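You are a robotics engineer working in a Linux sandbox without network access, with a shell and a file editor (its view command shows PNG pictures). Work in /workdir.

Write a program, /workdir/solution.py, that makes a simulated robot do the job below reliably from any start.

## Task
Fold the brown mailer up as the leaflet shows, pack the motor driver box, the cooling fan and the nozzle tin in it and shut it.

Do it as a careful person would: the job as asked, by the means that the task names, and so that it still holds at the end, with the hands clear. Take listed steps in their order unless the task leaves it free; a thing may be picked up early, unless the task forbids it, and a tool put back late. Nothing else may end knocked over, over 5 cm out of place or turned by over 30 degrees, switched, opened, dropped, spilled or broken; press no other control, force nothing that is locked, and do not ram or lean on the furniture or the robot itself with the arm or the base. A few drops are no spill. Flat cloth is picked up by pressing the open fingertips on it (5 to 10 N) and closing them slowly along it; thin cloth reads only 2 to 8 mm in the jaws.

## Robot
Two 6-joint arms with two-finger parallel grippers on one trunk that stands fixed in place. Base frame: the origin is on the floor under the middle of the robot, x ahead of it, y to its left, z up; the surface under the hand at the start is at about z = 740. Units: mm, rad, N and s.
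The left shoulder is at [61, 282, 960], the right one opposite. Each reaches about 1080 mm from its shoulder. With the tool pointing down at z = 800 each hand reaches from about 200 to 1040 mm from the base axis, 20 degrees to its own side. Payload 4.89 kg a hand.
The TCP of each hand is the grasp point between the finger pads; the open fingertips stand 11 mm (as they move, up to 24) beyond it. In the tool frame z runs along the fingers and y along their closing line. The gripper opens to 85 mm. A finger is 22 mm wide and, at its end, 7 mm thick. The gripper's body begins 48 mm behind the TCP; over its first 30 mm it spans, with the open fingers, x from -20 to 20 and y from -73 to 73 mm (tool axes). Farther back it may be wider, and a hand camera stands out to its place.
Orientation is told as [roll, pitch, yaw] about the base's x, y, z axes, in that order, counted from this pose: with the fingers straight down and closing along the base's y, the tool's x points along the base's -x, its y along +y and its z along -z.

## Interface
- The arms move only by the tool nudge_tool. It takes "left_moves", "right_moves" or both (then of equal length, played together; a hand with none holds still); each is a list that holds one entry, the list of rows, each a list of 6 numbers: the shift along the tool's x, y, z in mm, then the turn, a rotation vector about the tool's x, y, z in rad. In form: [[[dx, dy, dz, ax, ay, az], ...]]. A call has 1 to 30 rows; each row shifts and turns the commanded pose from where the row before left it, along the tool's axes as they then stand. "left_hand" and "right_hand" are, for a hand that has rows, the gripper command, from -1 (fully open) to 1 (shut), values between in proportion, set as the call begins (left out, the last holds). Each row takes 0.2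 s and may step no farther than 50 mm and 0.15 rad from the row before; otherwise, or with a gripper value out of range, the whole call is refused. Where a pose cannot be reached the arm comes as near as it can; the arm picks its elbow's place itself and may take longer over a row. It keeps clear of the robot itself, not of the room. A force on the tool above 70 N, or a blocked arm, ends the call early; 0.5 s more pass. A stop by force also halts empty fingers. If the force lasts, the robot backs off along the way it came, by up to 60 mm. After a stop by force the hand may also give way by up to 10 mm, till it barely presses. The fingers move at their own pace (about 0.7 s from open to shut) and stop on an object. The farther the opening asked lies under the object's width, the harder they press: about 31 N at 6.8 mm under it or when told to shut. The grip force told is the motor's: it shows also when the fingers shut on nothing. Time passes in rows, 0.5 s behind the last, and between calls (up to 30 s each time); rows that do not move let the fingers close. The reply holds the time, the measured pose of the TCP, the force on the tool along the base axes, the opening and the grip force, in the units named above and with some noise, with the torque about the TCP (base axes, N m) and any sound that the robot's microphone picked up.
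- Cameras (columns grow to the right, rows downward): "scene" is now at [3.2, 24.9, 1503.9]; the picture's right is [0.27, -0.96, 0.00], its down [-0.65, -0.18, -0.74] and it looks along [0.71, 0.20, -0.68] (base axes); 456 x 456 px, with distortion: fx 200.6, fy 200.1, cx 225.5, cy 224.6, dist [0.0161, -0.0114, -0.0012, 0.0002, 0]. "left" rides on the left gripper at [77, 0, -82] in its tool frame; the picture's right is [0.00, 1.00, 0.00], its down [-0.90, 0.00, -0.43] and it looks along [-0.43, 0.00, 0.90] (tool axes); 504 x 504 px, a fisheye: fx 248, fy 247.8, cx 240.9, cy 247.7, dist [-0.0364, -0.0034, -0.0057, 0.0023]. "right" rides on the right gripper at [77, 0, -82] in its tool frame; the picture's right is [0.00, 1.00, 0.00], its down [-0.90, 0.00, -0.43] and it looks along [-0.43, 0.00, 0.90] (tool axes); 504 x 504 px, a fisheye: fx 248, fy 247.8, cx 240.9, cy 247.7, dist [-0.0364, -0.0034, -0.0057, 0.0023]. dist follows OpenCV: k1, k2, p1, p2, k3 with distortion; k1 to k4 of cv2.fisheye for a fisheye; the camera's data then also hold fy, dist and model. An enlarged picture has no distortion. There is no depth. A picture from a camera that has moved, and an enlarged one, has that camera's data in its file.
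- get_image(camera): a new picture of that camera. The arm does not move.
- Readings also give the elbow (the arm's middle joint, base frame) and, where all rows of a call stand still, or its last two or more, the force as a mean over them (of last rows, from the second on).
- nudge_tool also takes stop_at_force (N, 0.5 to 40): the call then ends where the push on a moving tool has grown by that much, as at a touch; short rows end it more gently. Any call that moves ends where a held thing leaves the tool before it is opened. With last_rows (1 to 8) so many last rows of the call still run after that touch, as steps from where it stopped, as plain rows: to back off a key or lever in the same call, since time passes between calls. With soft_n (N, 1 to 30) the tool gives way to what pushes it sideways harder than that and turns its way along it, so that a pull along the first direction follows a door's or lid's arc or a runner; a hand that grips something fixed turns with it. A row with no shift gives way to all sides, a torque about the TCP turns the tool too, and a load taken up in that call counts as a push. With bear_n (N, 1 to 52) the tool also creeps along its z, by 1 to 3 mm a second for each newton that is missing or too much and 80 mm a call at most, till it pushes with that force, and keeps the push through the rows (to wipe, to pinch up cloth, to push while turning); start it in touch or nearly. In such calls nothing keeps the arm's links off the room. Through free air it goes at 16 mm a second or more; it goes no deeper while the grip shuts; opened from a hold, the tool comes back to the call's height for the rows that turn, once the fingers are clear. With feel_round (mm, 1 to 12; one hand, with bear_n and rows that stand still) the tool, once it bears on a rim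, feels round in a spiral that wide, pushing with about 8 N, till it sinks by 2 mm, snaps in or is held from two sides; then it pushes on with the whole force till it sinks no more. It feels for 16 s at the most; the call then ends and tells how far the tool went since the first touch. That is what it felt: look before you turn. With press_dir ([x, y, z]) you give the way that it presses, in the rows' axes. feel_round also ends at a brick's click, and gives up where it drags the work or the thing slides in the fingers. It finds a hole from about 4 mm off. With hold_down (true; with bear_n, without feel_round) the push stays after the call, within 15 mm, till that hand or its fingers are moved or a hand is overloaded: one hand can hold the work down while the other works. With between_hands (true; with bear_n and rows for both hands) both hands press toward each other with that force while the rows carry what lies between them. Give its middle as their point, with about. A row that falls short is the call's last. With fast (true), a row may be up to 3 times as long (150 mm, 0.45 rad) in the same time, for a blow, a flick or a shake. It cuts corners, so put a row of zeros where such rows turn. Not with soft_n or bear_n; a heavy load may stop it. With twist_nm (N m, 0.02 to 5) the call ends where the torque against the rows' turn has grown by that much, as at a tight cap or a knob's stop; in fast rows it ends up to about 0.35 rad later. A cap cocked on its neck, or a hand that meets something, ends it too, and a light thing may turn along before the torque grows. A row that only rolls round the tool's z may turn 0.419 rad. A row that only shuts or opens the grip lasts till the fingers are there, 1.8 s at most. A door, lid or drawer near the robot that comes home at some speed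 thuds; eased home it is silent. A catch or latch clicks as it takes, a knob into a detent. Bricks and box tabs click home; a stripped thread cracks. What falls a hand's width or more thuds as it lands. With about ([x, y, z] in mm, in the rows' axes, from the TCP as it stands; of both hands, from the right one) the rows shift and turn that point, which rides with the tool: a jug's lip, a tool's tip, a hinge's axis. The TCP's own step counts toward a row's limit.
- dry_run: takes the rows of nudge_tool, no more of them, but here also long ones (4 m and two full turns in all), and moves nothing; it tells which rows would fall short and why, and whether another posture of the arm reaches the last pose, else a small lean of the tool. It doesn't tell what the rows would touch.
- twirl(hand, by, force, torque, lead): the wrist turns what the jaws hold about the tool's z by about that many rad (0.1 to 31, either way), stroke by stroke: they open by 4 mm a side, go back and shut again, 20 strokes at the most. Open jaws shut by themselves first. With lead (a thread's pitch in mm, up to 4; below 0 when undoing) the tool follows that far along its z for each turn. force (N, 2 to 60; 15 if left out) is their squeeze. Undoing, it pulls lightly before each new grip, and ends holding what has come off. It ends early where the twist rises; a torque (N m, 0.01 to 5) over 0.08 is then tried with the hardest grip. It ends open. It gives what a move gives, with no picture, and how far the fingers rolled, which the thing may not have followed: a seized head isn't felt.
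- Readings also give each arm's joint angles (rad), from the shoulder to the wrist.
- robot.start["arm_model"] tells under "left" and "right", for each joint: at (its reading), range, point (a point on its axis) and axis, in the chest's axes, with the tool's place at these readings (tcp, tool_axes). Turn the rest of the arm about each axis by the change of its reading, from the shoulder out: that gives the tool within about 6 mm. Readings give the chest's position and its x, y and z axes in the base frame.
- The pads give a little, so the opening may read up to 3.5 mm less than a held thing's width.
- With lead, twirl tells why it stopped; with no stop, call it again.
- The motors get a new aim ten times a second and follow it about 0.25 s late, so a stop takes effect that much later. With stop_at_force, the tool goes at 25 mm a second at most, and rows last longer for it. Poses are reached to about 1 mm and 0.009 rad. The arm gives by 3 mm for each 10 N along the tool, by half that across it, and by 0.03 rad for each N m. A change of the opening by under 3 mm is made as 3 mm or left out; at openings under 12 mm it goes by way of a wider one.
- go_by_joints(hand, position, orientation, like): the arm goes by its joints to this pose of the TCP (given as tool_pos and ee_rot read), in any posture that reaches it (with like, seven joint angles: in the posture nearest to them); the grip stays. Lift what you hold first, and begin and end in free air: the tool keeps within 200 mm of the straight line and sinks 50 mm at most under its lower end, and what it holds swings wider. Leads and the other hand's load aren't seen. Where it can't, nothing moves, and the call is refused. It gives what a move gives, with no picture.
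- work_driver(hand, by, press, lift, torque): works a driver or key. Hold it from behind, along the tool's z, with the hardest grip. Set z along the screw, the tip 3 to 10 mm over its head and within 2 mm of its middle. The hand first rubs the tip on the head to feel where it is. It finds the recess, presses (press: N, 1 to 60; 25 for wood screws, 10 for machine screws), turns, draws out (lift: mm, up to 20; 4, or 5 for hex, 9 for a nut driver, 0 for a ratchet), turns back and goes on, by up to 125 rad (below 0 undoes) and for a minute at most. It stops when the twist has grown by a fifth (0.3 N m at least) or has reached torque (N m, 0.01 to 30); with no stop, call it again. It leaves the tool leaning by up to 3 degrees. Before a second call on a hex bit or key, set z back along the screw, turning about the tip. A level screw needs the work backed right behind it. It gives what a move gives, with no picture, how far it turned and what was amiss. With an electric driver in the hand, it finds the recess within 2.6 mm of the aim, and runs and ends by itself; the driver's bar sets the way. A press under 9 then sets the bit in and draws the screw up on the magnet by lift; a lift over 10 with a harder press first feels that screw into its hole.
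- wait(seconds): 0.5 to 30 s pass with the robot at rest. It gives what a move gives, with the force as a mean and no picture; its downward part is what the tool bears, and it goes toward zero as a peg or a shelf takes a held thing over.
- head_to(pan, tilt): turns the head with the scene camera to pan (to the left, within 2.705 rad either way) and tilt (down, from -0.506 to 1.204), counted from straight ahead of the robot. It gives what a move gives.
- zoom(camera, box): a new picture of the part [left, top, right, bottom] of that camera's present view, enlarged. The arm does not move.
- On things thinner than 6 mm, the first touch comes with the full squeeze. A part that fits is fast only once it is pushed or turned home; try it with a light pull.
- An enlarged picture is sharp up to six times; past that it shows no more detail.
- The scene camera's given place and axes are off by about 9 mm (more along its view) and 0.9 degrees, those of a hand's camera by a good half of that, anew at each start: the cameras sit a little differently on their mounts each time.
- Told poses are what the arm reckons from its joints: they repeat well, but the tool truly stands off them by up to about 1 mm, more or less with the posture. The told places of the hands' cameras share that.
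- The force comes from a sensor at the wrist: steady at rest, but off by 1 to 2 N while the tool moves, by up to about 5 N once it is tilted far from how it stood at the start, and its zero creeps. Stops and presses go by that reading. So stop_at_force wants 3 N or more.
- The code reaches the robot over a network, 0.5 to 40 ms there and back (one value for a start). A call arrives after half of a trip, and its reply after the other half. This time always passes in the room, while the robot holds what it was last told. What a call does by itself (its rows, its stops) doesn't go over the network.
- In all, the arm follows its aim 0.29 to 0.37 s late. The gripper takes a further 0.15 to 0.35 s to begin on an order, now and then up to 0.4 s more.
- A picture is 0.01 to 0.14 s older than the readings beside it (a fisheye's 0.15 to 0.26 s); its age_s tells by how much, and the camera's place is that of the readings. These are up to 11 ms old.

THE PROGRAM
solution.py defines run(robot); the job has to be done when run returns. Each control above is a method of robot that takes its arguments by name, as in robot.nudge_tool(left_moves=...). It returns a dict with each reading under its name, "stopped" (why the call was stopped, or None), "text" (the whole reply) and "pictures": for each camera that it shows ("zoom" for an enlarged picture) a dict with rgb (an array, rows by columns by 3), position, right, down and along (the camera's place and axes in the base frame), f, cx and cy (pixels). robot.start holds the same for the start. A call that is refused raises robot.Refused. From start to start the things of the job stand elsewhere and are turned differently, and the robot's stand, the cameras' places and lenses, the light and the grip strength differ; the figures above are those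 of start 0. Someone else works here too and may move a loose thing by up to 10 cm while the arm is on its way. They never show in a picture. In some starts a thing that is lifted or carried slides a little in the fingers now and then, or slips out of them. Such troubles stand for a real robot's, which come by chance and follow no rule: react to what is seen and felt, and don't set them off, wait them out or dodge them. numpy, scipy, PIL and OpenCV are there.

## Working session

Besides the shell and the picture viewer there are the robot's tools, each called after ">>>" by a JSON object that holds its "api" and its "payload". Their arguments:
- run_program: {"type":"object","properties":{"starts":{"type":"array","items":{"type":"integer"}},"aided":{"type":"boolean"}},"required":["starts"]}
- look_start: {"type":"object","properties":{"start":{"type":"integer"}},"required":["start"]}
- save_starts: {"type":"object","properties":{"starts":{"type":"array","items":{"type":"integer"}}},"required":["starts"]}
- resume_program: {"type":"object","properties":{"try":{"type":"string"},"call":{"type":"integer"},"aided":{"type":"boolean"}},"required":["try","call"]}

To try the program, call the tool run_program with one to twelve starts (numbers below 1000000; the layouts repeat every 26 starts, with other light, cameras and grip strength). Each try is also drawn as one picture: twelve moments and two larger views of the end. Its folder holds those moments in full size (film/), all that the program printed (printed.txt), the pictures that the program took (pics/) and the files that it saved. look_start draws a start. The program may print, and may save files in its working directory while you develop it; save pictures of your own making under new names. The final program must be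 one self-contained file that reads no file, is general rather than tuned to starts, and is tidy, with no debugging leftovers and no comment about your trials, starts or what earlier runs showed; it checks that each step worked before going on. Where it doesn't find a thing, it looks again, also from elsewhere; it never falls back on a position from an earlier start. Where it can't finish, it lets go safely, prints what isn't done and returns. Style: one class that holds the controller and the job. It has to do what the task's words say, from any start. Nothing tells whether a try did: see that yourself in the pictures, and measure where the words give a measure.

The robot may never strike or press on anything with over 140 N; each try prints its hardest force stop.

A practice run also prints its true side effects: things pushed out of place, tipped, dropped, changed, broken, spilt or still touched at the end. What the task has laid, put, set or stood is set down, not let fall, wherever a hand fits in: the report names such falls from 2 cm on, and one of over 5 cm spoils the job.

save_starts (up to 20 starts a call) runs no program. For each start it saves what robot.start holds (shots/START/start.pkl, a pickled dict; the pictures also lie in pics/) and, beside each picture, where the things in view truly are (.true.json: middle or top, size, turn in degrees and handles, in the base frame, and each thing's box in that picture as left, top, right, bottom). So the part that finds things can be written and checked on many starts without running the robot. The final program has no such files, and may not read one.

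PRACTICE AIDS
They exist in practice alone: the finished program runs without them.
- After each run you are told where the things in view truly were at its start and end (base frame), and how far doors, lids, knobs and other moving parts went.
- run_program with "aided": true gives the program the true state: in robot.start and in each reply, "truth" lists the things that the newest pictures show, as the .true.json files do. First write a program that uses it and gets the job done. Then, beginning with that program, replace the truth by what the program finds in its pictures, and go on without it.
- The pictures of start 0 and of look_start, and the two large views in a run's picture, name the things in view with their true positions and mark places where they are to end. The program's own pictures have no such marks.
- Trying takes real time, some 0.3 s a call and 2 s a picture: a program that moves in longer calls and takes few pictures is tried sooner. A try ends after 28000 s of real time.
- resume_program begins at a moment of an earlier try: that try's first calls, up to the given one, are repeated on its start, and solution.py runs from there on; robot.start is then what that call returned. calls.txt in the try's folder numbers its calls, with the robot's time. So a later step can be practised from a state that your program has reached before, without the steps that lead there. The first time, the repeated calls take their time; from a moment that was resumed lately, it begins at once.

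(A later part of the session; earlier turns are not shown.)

```bash
cd /workdir; cat dev/fold.py; cat dev/lid.py
```

```text
class Folding(Handling):
    def pin(self, side):
        """Lets this hand hold the half-built tray down while the other works on its own side."""
        if f"{HAND[side]}_outer" in self.locked:
            self.hold(side, RIDGE, attitude(), 0, 42)
        else:
            self.hold(side, (45, 29, 2), attitude(0, 25, -15), 0, 42)

    def expect(self, name, angle, least):
        """Looks whether a crease has stayed bent."""
        self.locate(**{name: angle})
        if self.angles[name] < least:
            raise Setback(f"the {name.replace('_', ' ')} stands at only {self.angles[name]:.0f} degrees")

    def pinch(self, side):
        self.still(side, 1, 0)
        self.log('pinched', side)
        if not 1 < self.width(side) < 8:
            raise Setback("the card is not between the fingers")

    def peel(self, side, name, edge, azimuth, length, angle, finger=1, newtons=8):
        """Bends a flat flap up by pushing one fingertip against its edge, so that it stays a little raised."""
        if self.angles.get(name, 0) > 16:
            return
        edge, out = vec(*edge, 0), vec(cos(azimuth), sin(azimuth), 0)
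        att = attitude(azimuth if finger > 0 else azimuth + 180, 6, azimuth)
        self.go(side, [(edge + 7 * out + 50 * UP, att), (edge + 7 * out + 8 * UP, att, 25)], 40, finger=finger)
        self.settle(side)
        self.go(side, [(edge + 7 * out - 1.3 * UP, att, 5), (edge - 1.5 * out - 1.3 * UP, att, 4.5)], finger=finger)
        self.bear(side, -out, newtons, rows=5)
        self.log('edge', side, finger)
        start = self.tip(side, finger, aimed=True)
        steps = [2, 5, 9, 14, *np.linspace(20, angle, int((angle - 20) / 6) + 1)]
        arc = [(start + length * ((cos(a) - 1) * out + sin(a) * UP), att) for a in steps]
        self.bear(side, -out * cos(angle / 2) - UP * sin(angle / 2), newtons, arc, finger=finger)
        self.log('peeled', side, finger)
        off = self.tip(side, finger, aimed=True) + 15 * out + 8 * UP
        self.go(side, [(off, att), (edge + 14 * out + 55 * UP, att)], finger=finger)
        self.settle(side)
        self.expect(name, 21, 13)

    def lid_side(self):
        """The side whose hand has the shorter way to its wing of the lid."""
        return min(HAND, key=lambda side: np.linalg.norm(in_base(self.place, vec(side * 380, 290, 0))[:2] - SHOULDER[side]))

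    def lift_back(self, side):
        """Takes the lid by a wing and carries the back wall past upright with it."""
        def carry(back, lid):
            point, rot = on_panel("right_wing", {"back": back, "lid": lid, "right_wing": 28}, 109, 189)
            return point, rot @ attitude(20, 90, 20)
        self.go(side, [((180, 150, 150), attitude())], 40)
        self.peel(side, f"{HAND[side]}_wing", (137, 191), 0, 60, 52, newtons=7)
        wedge = carry(0, 0)[1]
        self.go(side, [((150, 200, 30), wedge), ((145, 198, 12), wedge), ((112, 190, 13), wedge, 15)], finger=1)
        self.go(side, [carry(6, 0)], step=10)
        self.pinch(side)
        self.go(side, [carry(back, -0.33 * (back - 6)) for back in range(12, 103, 6)])
        self.log('carried', side)
        self.go(side, [carry(back, lid) for back, lid in ((90, -27), (75, -20), (60, -15), (50, -12))])
        self.still(side, 1, 40)
        point, att = carry(50, -12)
        self.go(side, [(point - 50 * att[:, 2], att)])
        self.angles["lid"] = -8
        self.expect("back", 42, 25)

    def raise_back(self):
        """Presses the back wall far over, so that it springs back to nearly upright."""
        def stick(lean, toward):
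            return attitude(toward - 90, lean, toward)

        def behind(back, lean, toward, u=64, gap=0.0):
            return against("back", {"back": back}, u, 114.5, stick(lean, toward), gap)
        side = self.lid_side()
        self.hold(-side, (0, -35, 2), attitude(0, 15, -90), 85, 42)
        if self.angles.get("back", 0) < 25:
            self.lift_back(side)
        self.go(side, [((165, 160, 90), stick(64, 20)), ((160, 160, 35), stick(66, 20))], 0)
        self.settle(side)
        self.go(side, [((64, 150, 35), stick(66, 20))], step=25)
        self.go(side, [((64, 140, 70), stick(68, 24)), ((64, 112, 98), stick(66, 33)), ((64, 85, 105), stick(64, 35))], step=12)
        sweep = [behind(80, 62, 38), behind(95, 58, 42, 60), behind(110, 52, 48, 52), behind(125, 46, 55, 44), behind(138, 40, 62, 38)]
        self.go(side, sweep, step=12)
        self.bear(side, -UP, 42, rows=20)
        self.log('pressed', side)
        away = [behind(85, 60, 40, 64, 10), ((90, 125, 55), stick(62, 35)), ((170, 125, 55), stick(62, 25))]
        self.go(side, sweep[:0:-1] + away, step=20)
        self.settle(side)
        self.angles.update(left_back_ear=-20, right_back_ear=-20, lid=-27)
        self.expect("back", 76, 68)

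    def raise_front(self):
        def under(front):
            return on_panel("front", {"front": front}, 30, -116.5, 0)[0], wedge

        def push(front, lean, gap=0.0):
            return against("front", {"front": front}, 30, -116.5, attitude(90, lean, -90), gap)
        wedge = attitude(90, 60, -90)
        if 1 in self.holding:
            self.rest(-1, 1)
        self.pin(-1)
        self.go(1, [((190, 0, 130), attitude(20, 30, 0)), ((60, -135, 130), attitude(90, 6, -90))], 40)
        self.peel(1, "front", (30, -125.5), -90, 69, 55, finger=-1)
        self.go(1, [((30, -139, 25), wedge), ((30, -132, 12), wedge), ((30, -110, 13), wedge)], finger=-1, step=15)
        self.go(1, [under(a) for a in range(30, 111, 10)] + [((30, -110, 62), wedge)], finger=-1)
        self.go(1, [push(55, 60, 15)], 0)
        sweep = [push(a, 60 - (a - 60) * 0.5) for a in range(60, 141, 10)]
        self.go(1, sweep)
        self.bear(1, -UP, 36, rows=20)
        self.log('pressed', 1)
        self.go(1, sweep[:2:-1] + [push(80, 50, 15), ((45, -115, 55), attitude(80, 50, -80))])
        self.settle(1)
        self.angles.update(left_front_ear=-41, right_front_ear=-41)
        self.expect("front", 88, 76)

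    def fold_ear(self, side, wall):
        """Pushes an ear flat against its wall; it springs back to square."""
        def push(ear, gap=0.0):
            toward = end * np.interp(ear, (5, 20, 110, 170), (15, 0, 0, -27))
            att = attitude(toward, np.interp(ear, (90, 150), (50, 35)), toward)
            return against(f"right_{wall}_ear", {wall: 84, f"right_{wall}_ear": ear}, 123, end * 71, att, gap)
        end = 1 if wall == "back" else -1
        att = push(-15)[1]
        self.pin(-side)
        self.go(side, [((170, end * 118, 50), att), ((152, end * 116, 20), att), ((114, end * 112, 16), att)], 0)
        self.go(side, [push(ear) for ear in (*range(-15, 162, 16), 170, 170)], step=14)
        self.log(wall + ' ear', side)
        self.go(side, [push(150, 2), push(125, 3), push(100, 5), push(75, 8), ((165, end * 20, 45), attitude(0, 50, 0))])
        self.expect(f"{HAND[side]}_{wall}_ear", 88, 55)

    def straighten_front(self, side):
        def push(front, gap=0.0):
            return against("front", {"front": front}, 60, -112, attitude(45, 45, -45), gap)
        self.go(side, [((150, -85, 70), attitude(20, 45, -20)), push(78, 15)], 0)
        self.go(side, [push(78), push(86), push(94), push(94)], step=8)
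        self.go(side, [push(80, 12), ((160, -80, 70), attitude(20, 45, -20))])

    def curl_side(self, side):
        """Lifts the inner wall's free edge and leads it over the tray, so that the side stays curled."""
        wedge = attitude(0, 60, 0)
        curl = [(242, 28, 35), (235, 10, 43), (219, 10, 49), (207, 33, 53), (196, 60, 56), (178, 80, 60), (155, 98, 60), (130, 110, 60),
                (105, 114, 55), (80, 112, 50), (60, 104, 45), (45, 90, 40), (36, 72, 35), (36, 55, 30)]
        curl = [((u, 0, z), attitude(0, lean, 0)) for u, z, lean in curl]
        self.go(side, [((240, 0, 70), attitude(0, 6, 0))], 40)
        self.peel(side, f"{HAND[side]}_inner", (230.5, 0), 0, 69.5, 70)
        self.go(side, curl, finger=1, step=15)
        self.log('curled', side, 1)
        self.go(side, curl[-2:7:-1] + [((160, 0, 115), wedge), ((180, 0, 45), wedge)], finger=1, step=30)
        self.angles.update({f"{HAND[side]}_inner": 58, f"{HAND[side]}_top": 5})
        self.log('curl rest')
        self.expect(f"{HAND[side]}_outer", 40, 20)

    def pinch_side(self, side):
        """Raises the outer wall and works the jaws down over it and the inner wall."""
        roll = [(165, 0, 35, 60), (128, 5, 40, 60), (112, 10, 52, 60), (100, 15, 57, 60), (91, 20, 58, 55), (90.5, 27, 56, 30),
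                (90.5, 27, 50, 10), (90.5, 27, 46, 0)]
        self.go(side, [((u, v, z), attitude(0, lean, 0)) for u, v, z, lean in roll], 56, finger=1, step=15)
        self.log('rolled', side, 1)
        self.let_go(-side, 60)
        for opening, pace, way in ((56, 7, [(70.5, 46)]), (40, 5, [(70.5, 46), (70.5, 46), (70.5, 38), (77.5, 30)]),
                                   (26, 4, [(77.5, 30), (77.5, 30), (77.5, 25), (81, 20)]), (0, 3, [(85.2, 20)] * 5)):
            self.go(side, [((u, 27, z), attitude()) for u, z in way], opening, pace)
        self.log('side pinched', side)
        self.angles.update({f"{HAND[side]}_outer": 90, f"{HAND[side]}_top": 53, f"{HAND[side]}_inner": 125})
        if not 6 < self.width(side) < 30:
            raise Setback(f"the {HAND[side]} walls are not between the fingers")

    def felt_shift(self, side):
        """How far the side wall between the jaws stands from where the mailer is believed to be."""
        return spin(self.yaw) @ vec(side * np.clip(self.tip(side)[0] + self.width(side) / 2 - 89.7, -7, 7), 0, 0)

    def lock_side(self, side):
        """One hand keeps the inner wall's foot over the slots while the other presses the tabs home."""
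        other, slant, inward = -side, attitude(0, 46, 0), vec(-1, 0, 0)
        self.go(other, [((10, -15, 100), attitude(0, 25, 0)), ((-10, -15, 80), slant)], 0)
        self.locate()
        miss = 0.6 * np.clip(self.felt_shift(side), -3, 3)
        self.bias, self.origin = self.bias + miss, self.origin + miss
        self.log(f'miss {miss}')
        self.go(other, [((-45, -15, 40), slant), ((-66, -15, 16), slant, 20), ((-73, -15, 13), slant, 4)])
        self.settle(other)
        self.bear(other, inward, 10, rows=7)
        self.log('foot', other); self.log('  jaws', side)
        self.bear(other, -UP, 20, rows=8, hold_down=True)
        self.origin = self.origin + self.felt_shift(side)
        clicks = self.clicks
        self.go(side, [((85, 27, 20), attitude())] * 3 + [((85, 27, 92), attitude(), 25)], 20)
        self.go(side, [((*RIDGE[:2], 88), attitude())] * 2 + [((*RIDGE[:2], 78), attitude(), 6)], 0)
        self.bear(side, -UP, 10, rows=6)
        self.holding[side] = RIDGE
        for _ in range(3):
            self.bear(side, -UP, 28, rows=6, hold_down=True)
            self.log('28', side)
            if self.clicks == clicks:
                self.go(other, [(self.tip(other) + (-1, 0, 2.5), slant, 5)])
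                self.bear(other, inward, 10, rows=5)
            self.bear(side, -UP, 50, rows=8, hold_down=True)
            self.log('50', side)
            self.go(other, [(self.tip(other) + (2.5, 0, 1), slant, 5)] * 3)
            if self.clicks > clicks:
                break
        else:
            raise Setback(f"the {HAND[side]} tabs did not click")
        square = [f"{HAND[side]}_{name}" for name in ("outer", "top", "inner", "front_ear", "back_ear")]
        self.angles.update(dict.fromkeys(square, 90), front=89, back=89 if self.locked else 85)
        self.locked.update(square + ["front", "back"] * bool(self.locked))
        self.go(other, [((-55, -10, 22), slant, 15), ((-10, 0, 90), slant), ((90, 0, 130), attitude(0, 25, 0))])
        self.log('locked', side)

    def close_side(self, side):
        outer = f"{HAND[side]}_outer"
        if outer not in self.locked:
            self.pin(-side)
            if self.angles.get(outer, 0) < 20:
                self.straighten_front(side)
                self.curl_side(side)
            self.pinch_side(side)
            self.lock_side(side)
        self.locate()


class Shutting(Folding):
    def on_lid(self, name, angles, u, v, z, att):
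        point, rot = on_panel(name, {**self.angles, **angles}, u, v, z)
        return point, rot @ att

    def crease_tuck(self):
        """Bends the tuck flap over, and with it brings the lid upright."""
        def grip(lid, tuck, away=0.0):
            return self.on_lid("tuck", {"lid": lid, "tuck": tuck}, 42 + 0.77 * away, 262 + 0.64 * away, HALF, attitude(40, 90, 40))
        side = self.lid_side()
        self.brace(-side)
        self.locate(lid=self.angles["lid"])
        lid, tuck = self.angles["lid"], min(self.angles.get("tuck", 0), 58)
        self.go(side, [((200, 120, 250), attitude(0, 30, 30))])
        self.go(side, [grip(lid, tuck, 75), grip(lid, tuck, 60)], 50)
        self.go(side, [grip(lid, tuck)], step=20)
        self.pinch(side)
        back = min(lid, -28)
        self.go(side, [grip(*bend) for bend in np.linspace((lid, tuck), (back, 112), 15)[1:]])
        self.go(side, [grip(*bend) for bend in np.linspace((back, 112), (38, 46), 11)[1:]])
        self.log('lid bent', side)
        self.go(side, [grip(*bend) for bend in np.linspace((38, 46), (0, 56), 6)[1:]])
        self.still(side, 1, 30)
        self.go(side, [grip(0, 56, 70)], step=25)
        self.angles["tuck"] = 55
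        self.expect("lid", 0, -15)
        self.expect("tuck", 55, 35)

    def fold_wing(self, side):
        """Bends a wing over between the fingers and then squeezes it flat on the lid; it springs back to square."""
        def grip(wing, away=0.0):
            return self.on_lid("right_wing", {"right_wing": wing}, 110 + 0.57 * away, 188 + 0.82 * away, HALF, attitude(55, 90, 55))

        def astride(u, z, pace=None):
            return (*self.on_lid("lid", {}, u, 184 + 0.25 * (u - 42), z, attitude(26, 90, 26)), pace)
        name = f"{HAND[side]}_wing"
        self.let_go(side, 60)
        self.go(side, [((200, 50, 215), attitude(0, 45, 10))])
        self.brace(-side)
        self.locate(**{"lid": self.angles["lid"], name: self.angles.get(name, 0)})
        wing = self.angles[name]
        self.go(side, [grip(wing, 75), grip(wing, 60)], 56)
        self.go(side, [grip(wing)], step=20)
        self.go(side, [grip(wing)] * 4 + [grip(a) for a in np.linspace(wing, 120, 15)[1:]], 7)
        self.log('wing bent', side)
        self.go(side, [grip(a) for a in range(112, 55, -8)])
        self.still(side, 1, 36)
        self.go(side, [grip(56, 65)], step=25)
        self.expect(name, 56, 42)
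        self.go(side, [astride(155, 45), astride(135, 27), astride(105, 27, 15), astride(80, 27, 8), astride(44, 27, 12)], finger=-1)
        self.log('wing 140', side)
        self.go(side, [astride(44, HALF, 3)] + [astride(44, HALF)] * 6, 0)
        self.log('wing flat', side)
        flat = 5 < self.width(side) < 12
        self.go(side, [astride(44, 9, 3), astride(44, 9), astride(100, 9, 14), astride(170, 9)], 36)
        self.expect(name, 94, 78)
        if not flat:
            raise Setback(f"the {HAND[side]} wing was not squeezed flat")

    def shut_lid(self):
        """One finger lowers the lid while the other keeps the tuck flap bent in; then the lid is pressed home."""
        def on_top(lid, back, lean):
            return self.on_lid("lid", {"lid": lid}, 0, 235.1 - back, 0, np.eye(3))[0], attitude(90, lean, -90)

        def astride(lid, tuck, reach):
            front = self.on_lid("tuck", {"lid": lid, "tuck": tuck}, 0, 235.1 + reach, 0, np.eye(3))[0]
            corner, rot = self.on_lid("lid", {"lid": lid}, 0, 235.1, 0, np.eye(3))
            _, along, below = (front - corner) @ rot
            back = math.sqrt(56 ** 2 - below ** 2) - along
            _, ahead, up = front - on_top(lid, back, 0)[0]
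            return on_top(lid, back, math.degrees(math.atan2(-up, -ahead)))
        self.brace(1)
        self.go(-1, [((190, 40, 260), attitude(30, 50, 20)), ((80, 40, 300), attitude(70, 10, 0))])
        if self.angles["lid"] < 65:
            begin = min(self.angles["lid"] - 12, 30)
            point, att = on_top(begin, 15, 0)
            self.go(-1, [(point + 85 * UP, att), (point, att, 20)], 85, finger=1)
            self.go(-1, [on_top(lid, 15, -0.47 * max(lid, 0)) for lid in np.linspace(begin, 38, 14)], finger=1)
            self.go(-1, [(*on_top(38, 15, -18), 5)] * 2, 56, finger=1)
            bend = [astride(47, tuck, 47) for tuck in (*range(55, 106, 5), 109, 113)]
            self.go(-1, [on_top(47, 15, -9)] + bend, finger=1, step=6)
            self.log('tuck 113', -1)
            self.go(-1, [astride(lid, 113, 47 - (lid - 47) * 0.42) for lid in (50, 53, 56, 59, 62, 66)], finger=1)
            self.log('lid 66', -1)
            down = ((68, 15), (72, 10), (77, 5), (82, 0), (86, -3), (90, -4))
            self.go(-1, [on_top(lid, 48, lean) for lid, lean in down], finger=1, step=4)
            self.log('lid 90', -1)
            self.let_go(-1, 40)
        self.go(-1, [((0, -40, 125), attitude(90)), ((0, -40, 95), attitude(90), 15)], 0)
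        self.bear(-1, -UP, 12, rows=14)
        self.log('lid pressed', -1)
        home = self.tip(-1)[2] < 75
        self.let_go(-1, 70)
        self.let_go(1, 60)
        self.rest(1, -1)
        self.angles["tuck"] = 90
        self.locked.update(PANELS)
        self.expect("lid", 90, 85)
        self.expect("tuck", 90, 75)
        if not home:
            raise Setback("the lid does not go home")

    def withdraw(self):
        """Sets down what is carried and draws both hands back the way they point, the one that holds the mailer last."""
        for side in sorted(HAND, key=lambda side: side in self.holding):
            hand = HAND[side]
            with contextlib.suppress(Setback):
                if side in self.holding:
                    self.let_go(side, 80)
                elif self.load and self.load[1] == side:
                    self.put_back()
                elif self.pose(hand)[0][2] < TABLE + 260:
                    pos, rot = self.pose(hand)
                    gripping = self.width(side) > self.opening[hand] + 1.5 or 0 < self.opening[hand] < 12
                    wider = min(85, self.width(side) + 14) if gripping else None
                    back, wrist = -90 * rot[:, 2], pos - WRIST * rot[:, 2]
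                    back += self.inboard(wrist + back) - self.inboard(wrist) if self.table else 0
                    self.move({hand: [(pos, rot)] * 3 + [(pos + back, rot)]}, 15, {hand: wider})
            with contextlib.suppress(Setback):
                if self.table:
                    self.rest(side)
        self.load = None

    def insist(self, step, *args):
        """Does a step; if it goes wrong, lets go, looks anew and does it again."""
        for _ in range(TRIES - 1):
            try:
                return step(*args)
            except Setback as trouble:
                print(f"Trying again, because {trouble}.")
                self.log('trouble'); self.snap()
                self.withdraw()
                if step != self.survey:
                    self.locate(**{name: self.angles.get(name, 0) for name in PANELS if name not in self.locked | {"base"}})
                    self.find_items([name for name in ITEMS if name not in self.packed], self.overview())
        return step(*args)

    def run(self):
        steps = [("find the mailer and the items", self.survey)]
        steps += [(f"set the {name} aside", self.clear_away, name) for name in ITEMS]
        steps += [("slide the blank within reach", self.drag), ("raise the back wall", self.raise_back), ("raise the front wall", self.raise_front)]
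        for side, hand in HAND.items():
            steps += [(f"fold the {hand} {wall} ear in", self.fold_ear, side, wall) for wall in ("front", "back")]
            steps += [(f"roll and lock the {hand} side", self.close_side, side)]
        steps += [(f"pack the {name}", self.stow, name) for name in ITEMS]
        steps += [("fold the tuck flap", self.crease_tuck)]
        steps += [(f"fold the {hand} wing", self.fold_wing, side) for side, hand in HAND.items()]
        steps += [("shut the lid", self.shut_lid)]
        steps = self.pick_steps(steps)
        for done, (what, step, *args) in enumerate(steps):
            self.log('STEP ' + what)
            try:
                self.insist(step, *args)
            except (Setback, self.robot.Refused) as trouble:
                print(f"Stopped, because {trouble}. Not done: {'; '.join(what for what, *_ in steps[done:])}.")
                self.log('trouble'); self.snap()
                self.withdraw()
                return
        print("The mailer is folded, packed and shut.")
```

```bash
cd /workdir; cat dev/vis.py dev/vis2.py; cat dev/dbg.py dev/e18.py dev/mk.sh
```

```text
def pixels(view, points, mount):
    """Where base-frame points show in a picture, given the correction of the camera's mount."""
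    frame = view["frame"]
    rays = (points - view["position"]) @ frame
    rays = rays @ Rotation.from_rotvec(np.radians(mount[3:])).as_matrix() + mount[:3]
    x, y, z = np.moveaxis(rays @ frame.T @ np.array([view["right"], view["down"], view["along"]]).T, -1, 0)
    k = view.get("dist")
    if view.get("model") == "fisheye":
        radius = np.hypot(x, y) + 1e-9
        angle = np.arctan2(radius, z)
        angle = np.where(angle < 1.25, angle * np.polyval([*k[::-1], 1], angle ** 2), angle)
        x, y = x * angle / radius, y * angle / radius
    else:
        x, y = x / np.maximum(z, 1), y / np.maximum(z, 1)
        if k is not None:
            square = np.minimum(x * x + y * y, 3)
            gain = 1 + k[0] * square + k[1] * square ** 2 + k[4] * square ** 3
            x, y = (x * gain + 2 * k[2] * x * y + k[3] * (square + 2 * x * x),
                    y * gain + 2 * k[3] * x * y + k[2] * (square + 2 * y * y))
    return np.clip(np.stack([view["f"] * x + view["cx"], view.get("fy", view["f"]) * y + view["cy"]], -1), -3000, 3000)


def sample(image, places):
    places = places.astype(np.float32)
    return cv2.remap(image, places[..., 0], places[..., 1], cv2.INTER_LINEAR)


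def colours(rgb):
    """Warmth of each pixel, and which pixels look like card and which like the table."""
    red, green, blue = np.moveaxis(rgb.astype(np.float32), -1, 0)
    total = red + green + blue + 20
    warmth = (1.3 * red + 0.7 * green - 2 * blue) / total
    card = (warmth > np.interp(red, (215, 250), (0.12, 0.03))) & (green - blue > 0.3 * (red - blue)) & (green < 1.04 * red)
    table = (warmth < -0.055) & (total > 65)
    return warmth, card, table


def make_rims():
    """Points along the panels' outlines: the panel's number, both faces, and a neighbour that gives the direction."""
    numbers, points = [], []
    for number, (name, (_, _, _, outline)) in enumerate(PANELS.items()):
        for a, b in zip(np.array(outline), np.roll(outline, -1, 0)):
            length = np.linalg.norm(b - a)
            for along in np.linspace(5, length - 5, int(length / 7)) if length > 14 else ():
                u, v = a + (b - a) * along / length
                if "inner" not in name or abs(u) < 230 or not 15 < abs(v) < 45:
                    numbers.append(number)
                    points.append([(u, v, 0), (u, v, 2 * HALF), (*((u, v) + (b - a) / length), 0)])
    return np.array(numbers), np.array(points)


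RIMS = make_rims()


def in_base(pose, points):
    return points @ spin(pose[2]).T + (pose[0], pose[1], TABLE)


def silhouette(view, mount, pose, angles):
    mask = np.zeros(view["rgb"].shape[:2], np.uint8)
    for name, (rot, shift) in fold(angles).items():
        outline = np.array(PANELS[name][3])
        outline = np.linspace(outline, np.roll(outline, -1, 0), 4, endpoint=False, axis=1).reshape(-1, 2)
        faces = np.array([np.c_[outline, np.full(len(outline), z)] for z in (0, HALF, 2 * HALF)])
        for face in pixels(view, in_base(pose, faces @ rot.T + shift), mount):
            cv2.fillPoly(mask, [np.int32(face * 8)], 1, shift=3)
    return mask


def find_edges(view, mount, pose, angles, reach):
    """Outline points that stand against the table: panel, flat place, normal in the picture and place seen."""
    panel, rims = RIMS
    rots, shifts = map(np.array, zip(*fold(angles).values()))
    placed = np.einsum("nij,nkj->nki", rots[panel], rims) + shifts[panel, None]
    under, over, ahead = np.moveaxis(pixels(view, in_base(pose, placed), mount), 1, 0)
    scale = np.linalg.norm(ahead - under, axis=1) + 1e-6
    normal = (ahead - under)[:, ::-1] * (1, -1) / scale[:, None]
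    normal = np.concatenate([normal, -normal])
    panel, rims, under, over, scale = (np.concatenate([a, a]) for a in (panel, rims, under, over, scale))
    upper = ((over - under) * normal).sum(1) > 0
    points, seen = np.where(upper[:, None], rims[:, 1], rims[:, 0]), np.where(upper[:, None], over, under)
    mask = silhouette(view, mount, pose, angles)
    free = ~sample(mask, seen[:, None] + normal[:, None] * vec(2.5, 4, 6)[:, None]).any(1) & (scale > 0.25)
    offsets = np.arange(-reach - 3, reach + 3.1, 0.5)
    line = seen[:, None] + normal[:, None] * offsets[:, None]
    across = normal[:, None, ::-1] * (1, -1)
    warmth, card, table = colours(sum(sample(view["rgb"], line + k * across) for k in (-1.5, 0, 1.5)) / 3)
    drop = warmth[:, 2:-10] + warmth[:, 4:-8] - warmth[:, 8:-4] - warmth[:, 10:-2]
    best = np.argmax(drop * (card[:, :-12] & table[:, 12:]), 1)
    rows, middle = np.arange(len(best)), np.clip(best, 1, drop.shape[1] - 2)
    before, peak, after = (drop[rows, middle + k] for k in (-1, 0, 1))
    good = (best == middle) & (peak >= before) & (peak > after) & (peak > 0.1) & free
    offset = offsets[middle + 6] + 0.25 * (before - after) / np.minimum(before - 2 * peak + after, -1e-6)
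    return panel[good], points[good], normal[good], (seen + normal * offset[:, None])[good]


def solve(views, edges, mounts, pose, angles, free=(), adjust=(), slack=1.0):
    """Fits the mailer's pose, the free crease angles and the mounts to adjust to outline points in the pictures."""
    def unpack(x):
        mount = dict(zip(adjust, x[3 + len(free):].reshape(-1, 6)))
        return x[:3], {**angles, **dict(zip(free, x[3:]))}, {**mounts, **mount}

    def misses(x):
        now, bent, mount = unpack(x)
        rots, shifts = map(np.array, zip(*fold(bent).values()))
        gaps = []
        for view, (panel, points, normal, seen) in zip(views, edges):
            points = np.einsum("nij,nj->ni", rots[panel], points) + shifts[panel]
            gaps.append(((pixels(view, in_base(now, points), mount[view["camera"]]) - seen) * normal).sum(1))
        return np.concatenate(gaps + [(x - prior) / spread])
    prior = np.r_[pose, [angles.get(name, 0.0) for name in free], np.zeros(6 * len(adjust))]
    spread = np.r_[8 * slack, 8 * slack, 3 * slack, np.full(len(free), 4 * slack), np.tile([8, 8, 8, 1, 1, 1], len(adjust))]
    x = np.concatenate([prior[:3 + len(free)]] + [mounts[name] for name in adjust])
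    room = np.r_[np.full(3, np.inf), np.full(len(free), 3 + 4 * slack), np.full(6 * len(adjust), np.inf)]
    x = least_squares(misses, x, bounds=(x - room, x + room), loss="cauchy", f_scale=slack, x_scale=spread, max_nfev=30).x
    return (*unpack(x), int((np.abs(misses(x)[:-len(x)]) < 1.2).sum()))


def fit(views, mounts, pose, angles, free=(), adjust=(), reaches=(8, 4, 3)):
    for reach in reaches:
        edges = [find_edges(view, mounts[view["camera"]], pose, angles, reach) for view in views]
        pose, angles, mounts, count = solve(views, edges, mounts, pose, angles, free, adjust, reach / 4)
    return pose, angles, mounts, count


def grid(centre, half, step, height=0.0):
    """Points of a level square above the table: rows along x, columns along y."""
    axis = np.arange(-half, half + step / 2, step)
    x, y = np.meshgrid(centre[0] + axis, centre[1] + axis, indexing="ij")
    return np.dstack([x, y, np.full_like(x, TABLE + height)])


def stencil(outlines, half, step):
    """Mask, on a grid about the origin, of what these outlines cover."""
    mask = np.zeros((2 * round(half / step) + 1,) * 2, np.uint8)
    for outline in outlines:
        cv2.fillPoly(mask, [np.int32((np.array(outline)[:, 1::-1] / step + len(mask) // 2) * 8 + 0.5)], 1, shift=3)
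    return mask


def grown(mask, cells):
    return cv2.dilate(mask.astype(np.uint8), cv2.getStructuringElement(cv2.MORPH_ELLIPSE, (2 * cells + 1,) * 2))


def cast(points, eye, height=0.0):
    """Where points seem to lie on a level plane, seen from the eye."""
    return eye + (points - eye) * ((eye[2] - TABLE - height) / (eye[2] - points[..., 2:]))


def search_mailer(view, mount, angles, centre, half, yaws):
    """Coarse pose of the mailer: where its outline covers most card and has most table round it."""
    step = 5.0
    points = grid(centre, half + 420, step)
    _, card, table = colours(sample(view["rgb"], pixels(view, points, mount)))
    evidence = card.astype(np.float32) - table
    placed = fold(angles)
    corners = [np.c_[panel[3], np.full(len(panel[3]), HALF)] @ placed[name][0].T + placed[name][1] for name, panel in PANELS.items()]
    best = (-np.inf, None)
    for yaw in yaws:
        shape = stencil([cast(in_base((*centre[:2], yaw), c), view["position"]) - (*centre[:2], 0) for c in corners], 420, step)
        pattern = 2.0 * shape - grown(shape, 6)
        scores = cv2.matchTemplate(evidence, pattern.astype(np.float32), cv2.TM_CCORR) / np.abs(pattern).sum()
        row, column = np.unravel_index(np.argmax(scores), scores.shape)
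        if scores[row, column] > best[0]:
            best = (scores[row, column], vec(*points[row + 84, column + 84, :2], yaw))
    return best


def bare_table(views, mounts, points):
    """Which points of the table's plane show as bare table in some picture."""
    bare = np.zeros(points.shape[:2], np.uint8)
    for view in views:
        table = colours(sample(view["rgb"], pixels(view, points, mounts[view["camera"]])))[2]
        bare |= cv2.morphologyEx(table.astype(np.uint8), cv2.MORPH_OPEN, np.ones((3, 3)))
    return bare


def table_frame(places):
    """The table's heading, its front edge along that heading and its right end across it, from places on it."""
    def rise(values):
        counts = np.bincount(np.int32((values + 2000) / 5), minlength=800)
        steps = np.convolve(counts, [1, 1, 1, 1, -1, -1, -1, -1], "same")
        return steps.max(), 5.0 * np.argmax(steps) - 2000
    heading = max(np.arange(-70, 70.1, 1), key=lambda a: rise(places @ (cos(a), sin(a)))[0])
    depth, across = (places @ spin(heading)[:2, :2]).T
    edge = rise(depth)[1]
    return heading, edge, rise(across[(depth > edge) & (depth < edge + 300)])[1]


def disc(radius):
    return np.array([(radius * cos(a), radius * sin(a), 0) for a in range(0, 360, 15)])


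def oblong(left, right, near, far):
    return np.array([(left, near, 0), (right, near, 0), (right, far, 0), (left, far, 0)], float)


# Turn after which an item looks the same, then its outline and markings, each with redness and warmth beside the table's.
LOOKS = {
    DRIVER: (360, [(oblong(-41, 41, -25, 25), (-0.5, -0.7)), (oblong(-38, 38, -22, 4), (0.6, 0.6)), (oblong(-35, 35, 11, 18), (0.2, 0))]),
    FAN: (90, [(oblong(-25, 25, -25, 25), (-1.0, 0.4)), (disc(10.5), (1.0, 0.6))]),
    TIN: (1, [(disc(22.5), (0.9, 2.2))]),
}
CARD_WARMTH = 1.35
MARGIN = 64


def from_above(view, mount, points, step):
    """The picture laid out on a level grid."""
    places = pixels(view, points, mount)
    blur = 0.4 * step * view["f"] / np.linalg.norm(points.mean((0, 1)) - view["position"])
    return sample(cv2.GaussianBlur(view["rgb"], (0, 0), blur), places), places


def stamp(name, yaw, eye, middle, step):
    """What an item with its top at this place covers, seen from the eye, and how it looks there."""
    (outline, looks), *marks = LOOKS[name][1]
    rim = outline @ spin(yaw).T + middle
    seen = np.concatenate([cast(rim - (0, 0, drop), eye, middle[2] - TABLE) for drop in (0, 12)]) - middle
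    shape = stencil([cv2.convexHull(seen[:, :2].astype(np.float32))[:, 0]], MARGIN, step)
    pattern = shape[..., None] * vec(*looks)
    for mark, looks in marks:
        pattern[stencil([mark @ spin(yaw).T], MARGIN, step) > 0] = looks
    return shape, pattern


def weighed(image, weights):
    return cv2.matchTemplate(image.astype(np.float32), weights.astype(np.float32), cv2.TM_CCORR)


def peak(scores, points, yaw):
    row, column = np.unravel_index(np.argmax(scores), scores.shape)
    inset = (len(points) - len(scores)) // 2
    return float(scores[row, column]), points[row + inset, column + inset, :2], yaw


def search_item(name, view, mount, mailer, centre, half, step):
    """Best match of an item's looks on the table near a place, with the mailer masked out: score, middle and heading."""
    middle = vec(*centre[:2], TABLE + ITEMS[name][2])
    points = grid(centre, half + MARGIN, step, ITEMS[name][2])
    rgb, places = from_above(view, mount, points, step)
    warmth, _, table = colours(rgb)
    own = grown((sample(mailer, places) > 0) & (warmth > 0.025) & (warmth < 0.45), math.ceil(3 / step)) > 0
    bare = table & ~own
    if bare.sum() < 50:
        return 0.0, middle[:2], 0.0
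    values = np.dstack([np.log(rgb[..., 0] + 10), 3 * warmth])
    local = cv2.blur(np.dstack([values * bare[..., None], bare]), (round(130 / step),) * 2)
    values = (values - (local[..., :2] + 1e-3 * np.median(values[bare], 0)) / (local[..., 2:] + 1e-3)) * ~own[..., None]
    hits = []
    for yaw in np.arange(0, LOOKS[name][0], 3 * step):
        shape, pattern = stamp(name, yaw, view["position"], middle, step)
        window = grown(shape, round(12 / step))
        ring = window - grown(shape, math.ceil(4 / step))
        power = (weighed((values ** 2).sum(2), window) + 0.01 * window.sum()) * (pattern ** 2).sum()
        apart = np.minimum(1, weighed(table | own, ring) / ring.sum() / 0.85)
        hits.append(peak(weighed(values, pattern) / np.sqrt(power) * apart ** 2, points, yaw))
    return max(hits, key=lambda hit: hit[0])


def search_tray(name, view, mount, pose):
    """Best match of an item's warmth against the card inside the tray: score, middle and heading."""
    top = 2 * HALF + ITEMS[name][2]
    points = grid(pose, 70 + MARGIN, 1, top)
    rgb = from_above(view, mount, points, 1)[0]
    warmth, card, _ = colours(rgb)
    u, v = np.abs(np.moveaxis((points[..., :2] - pose[:2]) @ spin(pose[2])[:2, :2], -1, 0))
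    inside = (u < 82) & (v < 57)
    if (card & inside).sum() < 1000:
        return 0.0, pose[:2], 0.0
    values = 3 * (warmth - np.median(warmth[card & inside])) * inside
    values = np.minimum(values, rgb[..., 0] / np.median(rgb[card & inside, 0]) * 0.8)
    hits = []
    for yaw in np.arange(0, LOOKS[name][0], 2):
        shape, pattern = stamp(name, yaw, view["position"], vec(*pose[:2], TABLE + top), 1)
        pattern = (pattern[..., 1] - CARD_WARMTH) * shape
        scores = (2 * weighed(values, pattern) - weighed(values ** 2, grown(shape, 2))) / (pattern ** 2).sum()
        hits.append(peak(scores, points, yaw))
    return max(hits, key=lambda hit: hit[0])

np.set_printoptions(precision=1, suppress=True, linewidth=220)
TN={'front wall':'front','back wall':'back','lid':'lid','tuck flap':'tuck'}
for _h in ('left','right'):
    for _a,_b in (('front ear','front_ear'),('back ear','back_ear'),('lid wing','wing'),('outer wall','outer'),('wall top','top'),('inner wall','inner')): TN[f'{_h} {_a}']=f'{_h}_{_b}'
ab=lambda n:''.join(w[0] for w in n.split('_')) if '_' in n else n
class Spy:
    """wraps the robot: counts calls, keeps the newest truth"""
    def __init__(s,robot): s.r=robot; s.start=robot.start; s.Refused=robot.Refused; s.n=0; s.T={}; s.note(robot.start)
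    def note(s,r):
        if r.get('truth') is not None:
            s.fresh={t['name'].replace('brown mailer ',''):t for t in r['truth']}; s.T.update(s.fresh)
        for l in r.get('text','').split('\n'):
            if any(w in l for w in ('heard','short of','fell short','leant','out of reach')): print('  >>',s.n,l[:200])
        return r
    def __getattr__(s,k):
        def f(**a):
            s.n+=1; return s.note(getattr(s.r,k)(**a))
        return f
class Dbg:
    shown={}
    def true_angles(s): return {TN[n]:t['now'] for n,t in s.robot.fresh.items() if n in TN}
    def true_pose(s):
        from scipy.optimize import least_squares
        T=s.robot.T; F=s.robot.fresh; m=T['brown mailer']
        P={'front wall':(0,-56.5),'back wall':(0,56.5),'left outer wall':(-88.3,0),'right outer wall':(88.3,0)}
        pairs=[((0,0),m['centre'][:2])]+[(P[n],F[n]['pivot'][:2]) for n in P if n in F]
        for h,sd in (('left',-1),('right',1)):
            n=h+' inner wall'
            if n in F and abs(F[n]['centre'][2]-741.4)<1.5 and abs(F[n]['now'])<3: pairs+=[((sd*198.1,0),F[n]['centre'][:2]),((sd*224.4,0),F[n]['handles'][0][:2]),((sd*164.1,0),F[n]['pivot'][:2])]
        def res(x): return np.r_[np.concatenate([x[:2]+spin(x[2])[:2,:2]@vec(*a)-b for a,b in pairs]),x[2]-m['yaw']]
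        return least_squares(res,vec(*m['centre'][:2],m['yaw'])).x
    def use_truth(s):
        x=s.true_pose(); s.origin=vec(x[0],x[1],TABLE); s.yaw=x[2]
    saved=[]
    def report(s,views,count,expected):
        import pickle
        if not hasattr(s.robot,'fresh'): print('loc',s.robot.n,s.place,count,{k:round(s.angles[k]) for k in expected}); return
        x=s.true_pose(); d=(spin(s.yaw).T@(vec(x[0],x[1],TABLE)-s.origin))[:2]; A={TN[n]:t['now'] for n,t in s.robot.T.items() if n in TN}
        print(f"loc #{s.robot.n} n{count} err{np.r_[d,x[2]-s.yaw]} "+' '.join(f"{ab(k)}={A[k]:.0f}({s.angles.get(k,0)-A[k]:+.0f})" for k in A if k in expected))
        import copy
        s.saved.append(copy.deepcopy(dict(views=[{k:(np.uint8(w) if k=='rgb' else w) for k,w in v.items() if k!='evidence'} for v in views],true=x,A=A,mounts=s.mounts,expected=expected,est=s.place,angles=dict(s.angles),n=s.robot.n,state={k:getattr(s,k) for k in ('origin','yaw','angles','mounts','opening','aim','table','places','clicks','locked','bias','lifted','packed','holding','load')})))
        pickle.dump(s.saved,open('locs.pkl','wb'))
    quiet=()
    def log(s,tag,side=None,finger=0,item=None):
        if s.quiet is True or any(q in tag for q in s.quiet): return
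        out=f"{tag} #{s.robot.n} t{s.reading['time_s']:.0f}"
        if side: out+=f" tip{s.tip(side,finger)} F{s.force(side)} w{s.reading[HAND[side]+'_gripper_width']:.0f}/{s.reading[HAND[side]+'_gripper_force']:.0f}"
        if hasattr(s.robot,'fresh'):
            if item:
                t=s.robot.T.get(item[0]); print(out,t and f"err{spin(s.yaw)[:2,:2].T@(vec(*t['centre'][:2])-item[1])} {wrapped(t['yaw']-item[2],90):.0f} z{t['centre'][2]:.0f}"); return
            x=s.true_pose(); d=(spin(s.yaw).T@(vec(x[0],x[1],TABLE)-s.origin))[:2]
            out+=f" off{np.r_[d,x[2]-s.yaw]} "+('tilt%d '%s.robot.T['brown mailer']['tilt'] if s.robot.T['brown mailer']['tilt'] else '')+' '.join(f'{ab(n)}={a:.0f}' for n,a in sorted(s.true_angles().items()) if abs(a)>1.5 and abs(a-s.shown.get(n,999))>1.4)
            s.shown.update({n:a for n,a in s.true_angles().items() if abs(a-s.shown.get(n,999))>1.4})
        print(out)
    def snap(s,c=(0,20,60),half=200):
        if not hasattr(s,'_cam'): s._cam=s.robot.start.get('pictures',{}).get('scene') or s.robot.get_image(camera='scene')['pictures']['scene']
        cam=s._cam; q=s.origin+spin(s.yaw)@vec(*c)-cam['position']; z=q@cam['along']
        x=cam['cx']+cam['f']*(q@cam['right'])/z; y=cam['cy']+cam['f']*(q@cam['down'])/z; h=cam['f']*half/z
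        s.robot.zoom(camera='scene',box=[int(x-h),int(y-h),int(x+h),int(y+h)])
    def restore(s,state):
        for k,v in state.items(): setattr(s,k,v)
        s.wide=s.look('scene')
    first=last=None
    def pick_steps(s,steps):
        names=[w for w,*_ in steps]; a=next((k for k,n in enumerate(names) if s.first and s.first in n),0); b=next((k+1 for k,n in enumerate(names) if s.last and s.last in n),len(names))
        return steps[a:b]
class Job(Shutting,Dbg):
    quiet=('STEP','set ','parked','held','edge','peeled','carried','curled','motor driver box 0','cooling fan 0','nozzle tin 0','ear','rolled','foot','pressed 1','28','lid bent','wing 140','tuck 113','lid 66')
    def report(s,*a):
        import io,contextlib
        with contextlib.redirect_stdout(io.StringIO()) as f: Dbg.report(s,*a)
        open('locs.txt','a').write(f.getvalue())
    def log(s,tag,*a,**k):
        import io,contextlib
        q=s.quiet; s.quiet=()
        with contextlib.redirect_stdout(io.StringIO()) as f: Dbg.log(s,tag,*a,**k)
        s.quiet=q; open('locs.txt','a').write(f.getvalue())
        if tag=='trouble': print(f.getvalue()[:200].rstrip())
def run(robot):
    Job(Spy(robot)).run()
#!/bin/bash
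cd /workdir; cat dev/core.py dev/dbg.py dev/vis.py dev/vis2.py dev/see.py dev/items.py dev/fold.py dev/lid.py dev/$1.py > solution.py; python3 -c "import ast;ast.parse(open('solution.py').read())"; date
```

```bash
cd /workdir; for s in 46 47 39; do echo == $s; ls runs/051_start$s; head -c 2500 runs/051_start$s/locs.txt; echo; head -c 800 runs/051_start$s/printed.txt; done
```

```text
== 46
calls.txt
film
film.png
locs.pkl
locs.txt
pics
printed.txt
solution.py
STEP find the mailer and the items #0 t0 off[757.7 144.7 -61. ] 
calibrated 1468 #31 t34 off[-0.5 -0.6 -0.2] 
STEP set the motor driver box aside #36 t37 off[-0.5 -0.6 -0.2] 
STEP set the cooling fan aside #36 t37 off[-0.5 -0.6 -0.2] 
trouble #37 t50 off[-0.4 -0.5 -0.2] 
loc #44 n267 err[-0.8 -0.  -0.1] lfe=-0(+0) lt=0(+0) li=0(+0) lo=-0(+0) front=0(+0) lbe=0(+0) rfe=-0(+0) back=-0(+0) lw=0(+0) ri=0(+0) rt=0(+0) ro=-0(+0) rbe=0(+0) rw=0(+0) lid=-0(+0) tuck=-0(+0)
trouble #50 t72 off[-0.8 -0.  -0.1] 
loc #57 n269 err[-0.8 -0.  -0.1] lfe=-0(+0) lt=0(+0) li=0(+0) lo=-0(+0) front=0(+0) lbe=0(+0) rfe=-0(+0) back=-0(+0) lw=0(+0) ri=0(+0) rt=0(+0) ro=-0(+0) rbe=0(+0) rw=0(+0) lid=-0(+0) tuck=-0(+0)
trouble #63 t90 off[-0.8 -0.  -0.1] 
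loc #70 n267 err[-0.8 -0.  -0.1] lfe=-0(+0) lt=0(+0) li=0(+0) lo=-0(+0) front=0(+0) lbe=0(+0) rfe=-0(+0) back=-0(+0) lw=0(+0) ri=0(+0) rt=0(+0) ro=-0(+0) rbe=0(+0) rw=0(+0) lid=-0(+0) tuck=-0(+0)
trouble #76 t106 off[-0.8 -0.  -0.1] 

  >> 37 left hand out of reach, approached as far as the arm can: row 11 (row 11: the arm would meet the robot's body; short by 40.0 mm and 0.0 rad)
Trying again, because out of reach.
trouble #37 t50 off[-0.4 -0.5 -0.2]
  >> 40 left hand out of reach, approached as far as the arm can: row 2 (row 2: the arm would meet the robot's body; short by 42.0 mm and 0.0 rad)
  >> 50 left hand out of reach, approached as far as the arm can: row 2 (row 2: the arm would meet the robot's body; short by 42.0 mm and 0.0 rad)
Trying again, because out of reach.
trouble #50 t72 off[-0.8 -0.  -0.1]
  >> 53 left hand out of reach, approached as far as the arm can: row 2 (row 2: the arm would meet the robot's body; short by 42.0 mm and 0.0 rad)
  >> 63 left hand out of reach, approached as far as the arm can: == 47
calls.txt
film
film.png
locs.pkl
locs.txt
pics
printed.txt
solution.py
STEP find the mailer and the items #0 t0 off[ 762.   -48.  -107.7] 
calibrated 1368 #31 t37 off[0.3 0.2 0.2] 
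STEP set the motor driver box aside #36 t40 off[0.3 0.2 0.2] 
motor driver box 0.89 #40 t57 err[0.3 0.2] 1 z748
shoved #44 t68 tip[ 171.9 -120.    19.5] F[3.3 0.8 9.5] w0/23 off[7.1 2.  1.7] 
motor driver box 0.83 #48 t75 err[-0.   0.1] 1 z748
motor driver box 0.86 #51 t79 err[-1.  -0.2] 1 z748
trouble #56 t91 off[7.4 2.1 1.9] 
set 12.3 #61 t101 tip[ 175.4 -138.3   17.5] F[0.3 0.3 0.4] w49/25 off[7.5 2.1 1.9] 
loc #68 n394 err[0.2 0.2 0.2] ri=-0(+0) rt=-0(+0) lfe=0(+0) ro=0(+0) front=0(+0) rbe=0(+0) rfe=0(+0) lo=0(+0) lt=-0(+0) rw=0(+0) li=-0(+0) back=-0(+0) lbe=0(+0) lid=0(+0) tuck=-0(+0) lw=0(+0)
motor driver box 0.86 #77 t130 err[-0.3  0.5] -1 z748
shoved #81 t140 tip[ 195.1 -124.7   19.2] F[3.1 1.2 9. ] w0/24 off[0.2 0.2 0.2] 
motor driver box 0.85 #85 t146 err[-0.2  0.6] 1 z748
motor driver box 0.87 #88 t149 err[-1.4  1.3] 1 z748
trouble #93 t161 off[0.  0.3 0.2] 
set 11.5 #98 t171 tip[ 198.8 -143.    16.7] F[0.3 0.2 0.2] w49/25 off[0.2 0.2 0.2] 
loc #105 n450 err[0.  0.2 0.2] ri=-0(+0) rt=-0(+0) lfe=0(+0) ro=0(+0) front=0(+0) rbe=0(+0) rfe=0(+0) lo=0(+0) lt=-0(+0) rw=0(+0) li=-0(+0) back=-0(+0) lbe=0(+0) lid=0(+0) tuck=-0(+0) lw=0(+0)
motor driver box 0.88 #114 t199 err[-0.2 -0.5] 1 z748
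shoved #118 t209 tip[ 189.9 -128.5   19.4] F[1.9 1.2 6.7] w0/21 off[0.  0.2 0.2] 
motor driver box 0.84 #122 t216 err[-0.2  0.6] 1 z748
motor driver box 0.87 #125 t219 err[-0.2  0.6] 1 z748
trouble #130 t230 off[-0.1  0.2  0.1] 
set 14.8 #135 t240 tip[ 194.5 -145.3   19.9] F[ 0.4 -0.4  0.7] w49/26 off[0.  0.2 0.2] 
loc #142 n356 err[0.1 0.1 0.2] ri=-0(+0) rt=-0(+0) lfe=0(+0) ro=0(+0) front=0(+0) rbe=0(+0) rfe=0(+0) lo=0(+0) lt=-0(+0) rw=0(+0) li=-0(+0) back=-0(+0) lbe=0(+0) lid=0(+0) tuck=-0(+0) lw=0(+0)
motor driver box 0.88 #151 t268 err[ 0.8 -0.2] 1 z748
shoved #155 t279 tip[ 189.7 -130.8   19.3] F[1.7 1.9 5.3] w0/24 off[0.1 0.2 0.2] 
motor driver box 0.84 #159 t285 err[ 0.1 -0.4] 1 z748
motor driver box 0.87 #162 t288 err[-0.2  0.6] 1 z748
trouble #167 t302 off[-0.1  0.2  0.2] 
set 11.0 #172 t311 tip[ 192.  -149.4   16.2] F[ 0.2 -0.2  0.3] w49/23 off[0.1 0.1 0.2] 

  >> 56 left hand out of reach, approached as far as the arm can: row 24 (row 24: the arm would meet the robot's body; short by 5.0 mm and 0.0 rad)
Trying again, because out of reach.
trouble #56 t91 off[7.4 2.1 1.9]
  >> 93 left hand out of reach, approached as far as the arm can: row 24 (row 24: the arm would meet the robot's body; short by 6.0 mm and 0.017 rad)
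Trying again, because out of reach.
trouble #93 t161 off[0.  0.3 0.2]
  >> 130 left hand out of reach, approached as far as the arm can: row 24 (row 24: the arm would meet the robot's body; short by 8.0 mm and 0.017 rad)
Trying again, because out of reach.
trouble #130 t230 off[-0.1  0.2  0.1]
  >> 167 left hand out of reach, approached as far as the arm can: row 24 (row 24: the arm would meet the robot's body; short by 8.0 mm an== 39
calls.txt
film
film.png
locs.txt
pics
printed.txt
solution.py
STEP find the mailer and the items #0 t0 off[581.9 508.1 -55.6] 
trouble #14 t12 off[ -1.1 -27.9  -0.7] 
trouble #24 t22 off[ -0.9 -27.6  -1. ] 
trouble #33 t29 off[ -0.9 -27.6  -1. ] 
trouble #42 t37 off[ -0.9 -27.6  -1. ] 

  >> 14 right hand out of reach, approached as far as the arm can: row 4 (row 4: the arm would meet the other arm; short by 19.0 mm and 0.14 rad)
Trying again, because out of reach.
trouble #14 t12 off[ -1.1 -27.9  -0.7]
  >> 16 right hand out of reach, approached as far as the arm can: row 4 (row 4: the arm would meet the other arm; short by 15.0 mm and 0.0 rad)
Trying again, because the mailer is not in sight.
trouble #24 t22 off[ -0.9 -27.6  -1. ]
Trying again, because the mailer is not in sight.
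trouble #33 t29 off[ -0.9 -27.6  -1. ]
Stopped, because the mailer is not in sight. Not done: find the mailer and the items; set the motor driver box aside; set the cooling fan aside; set the nozzle tin aside; slide the blank within reach; raise the back wall; raise the front wall; fold the rig
```

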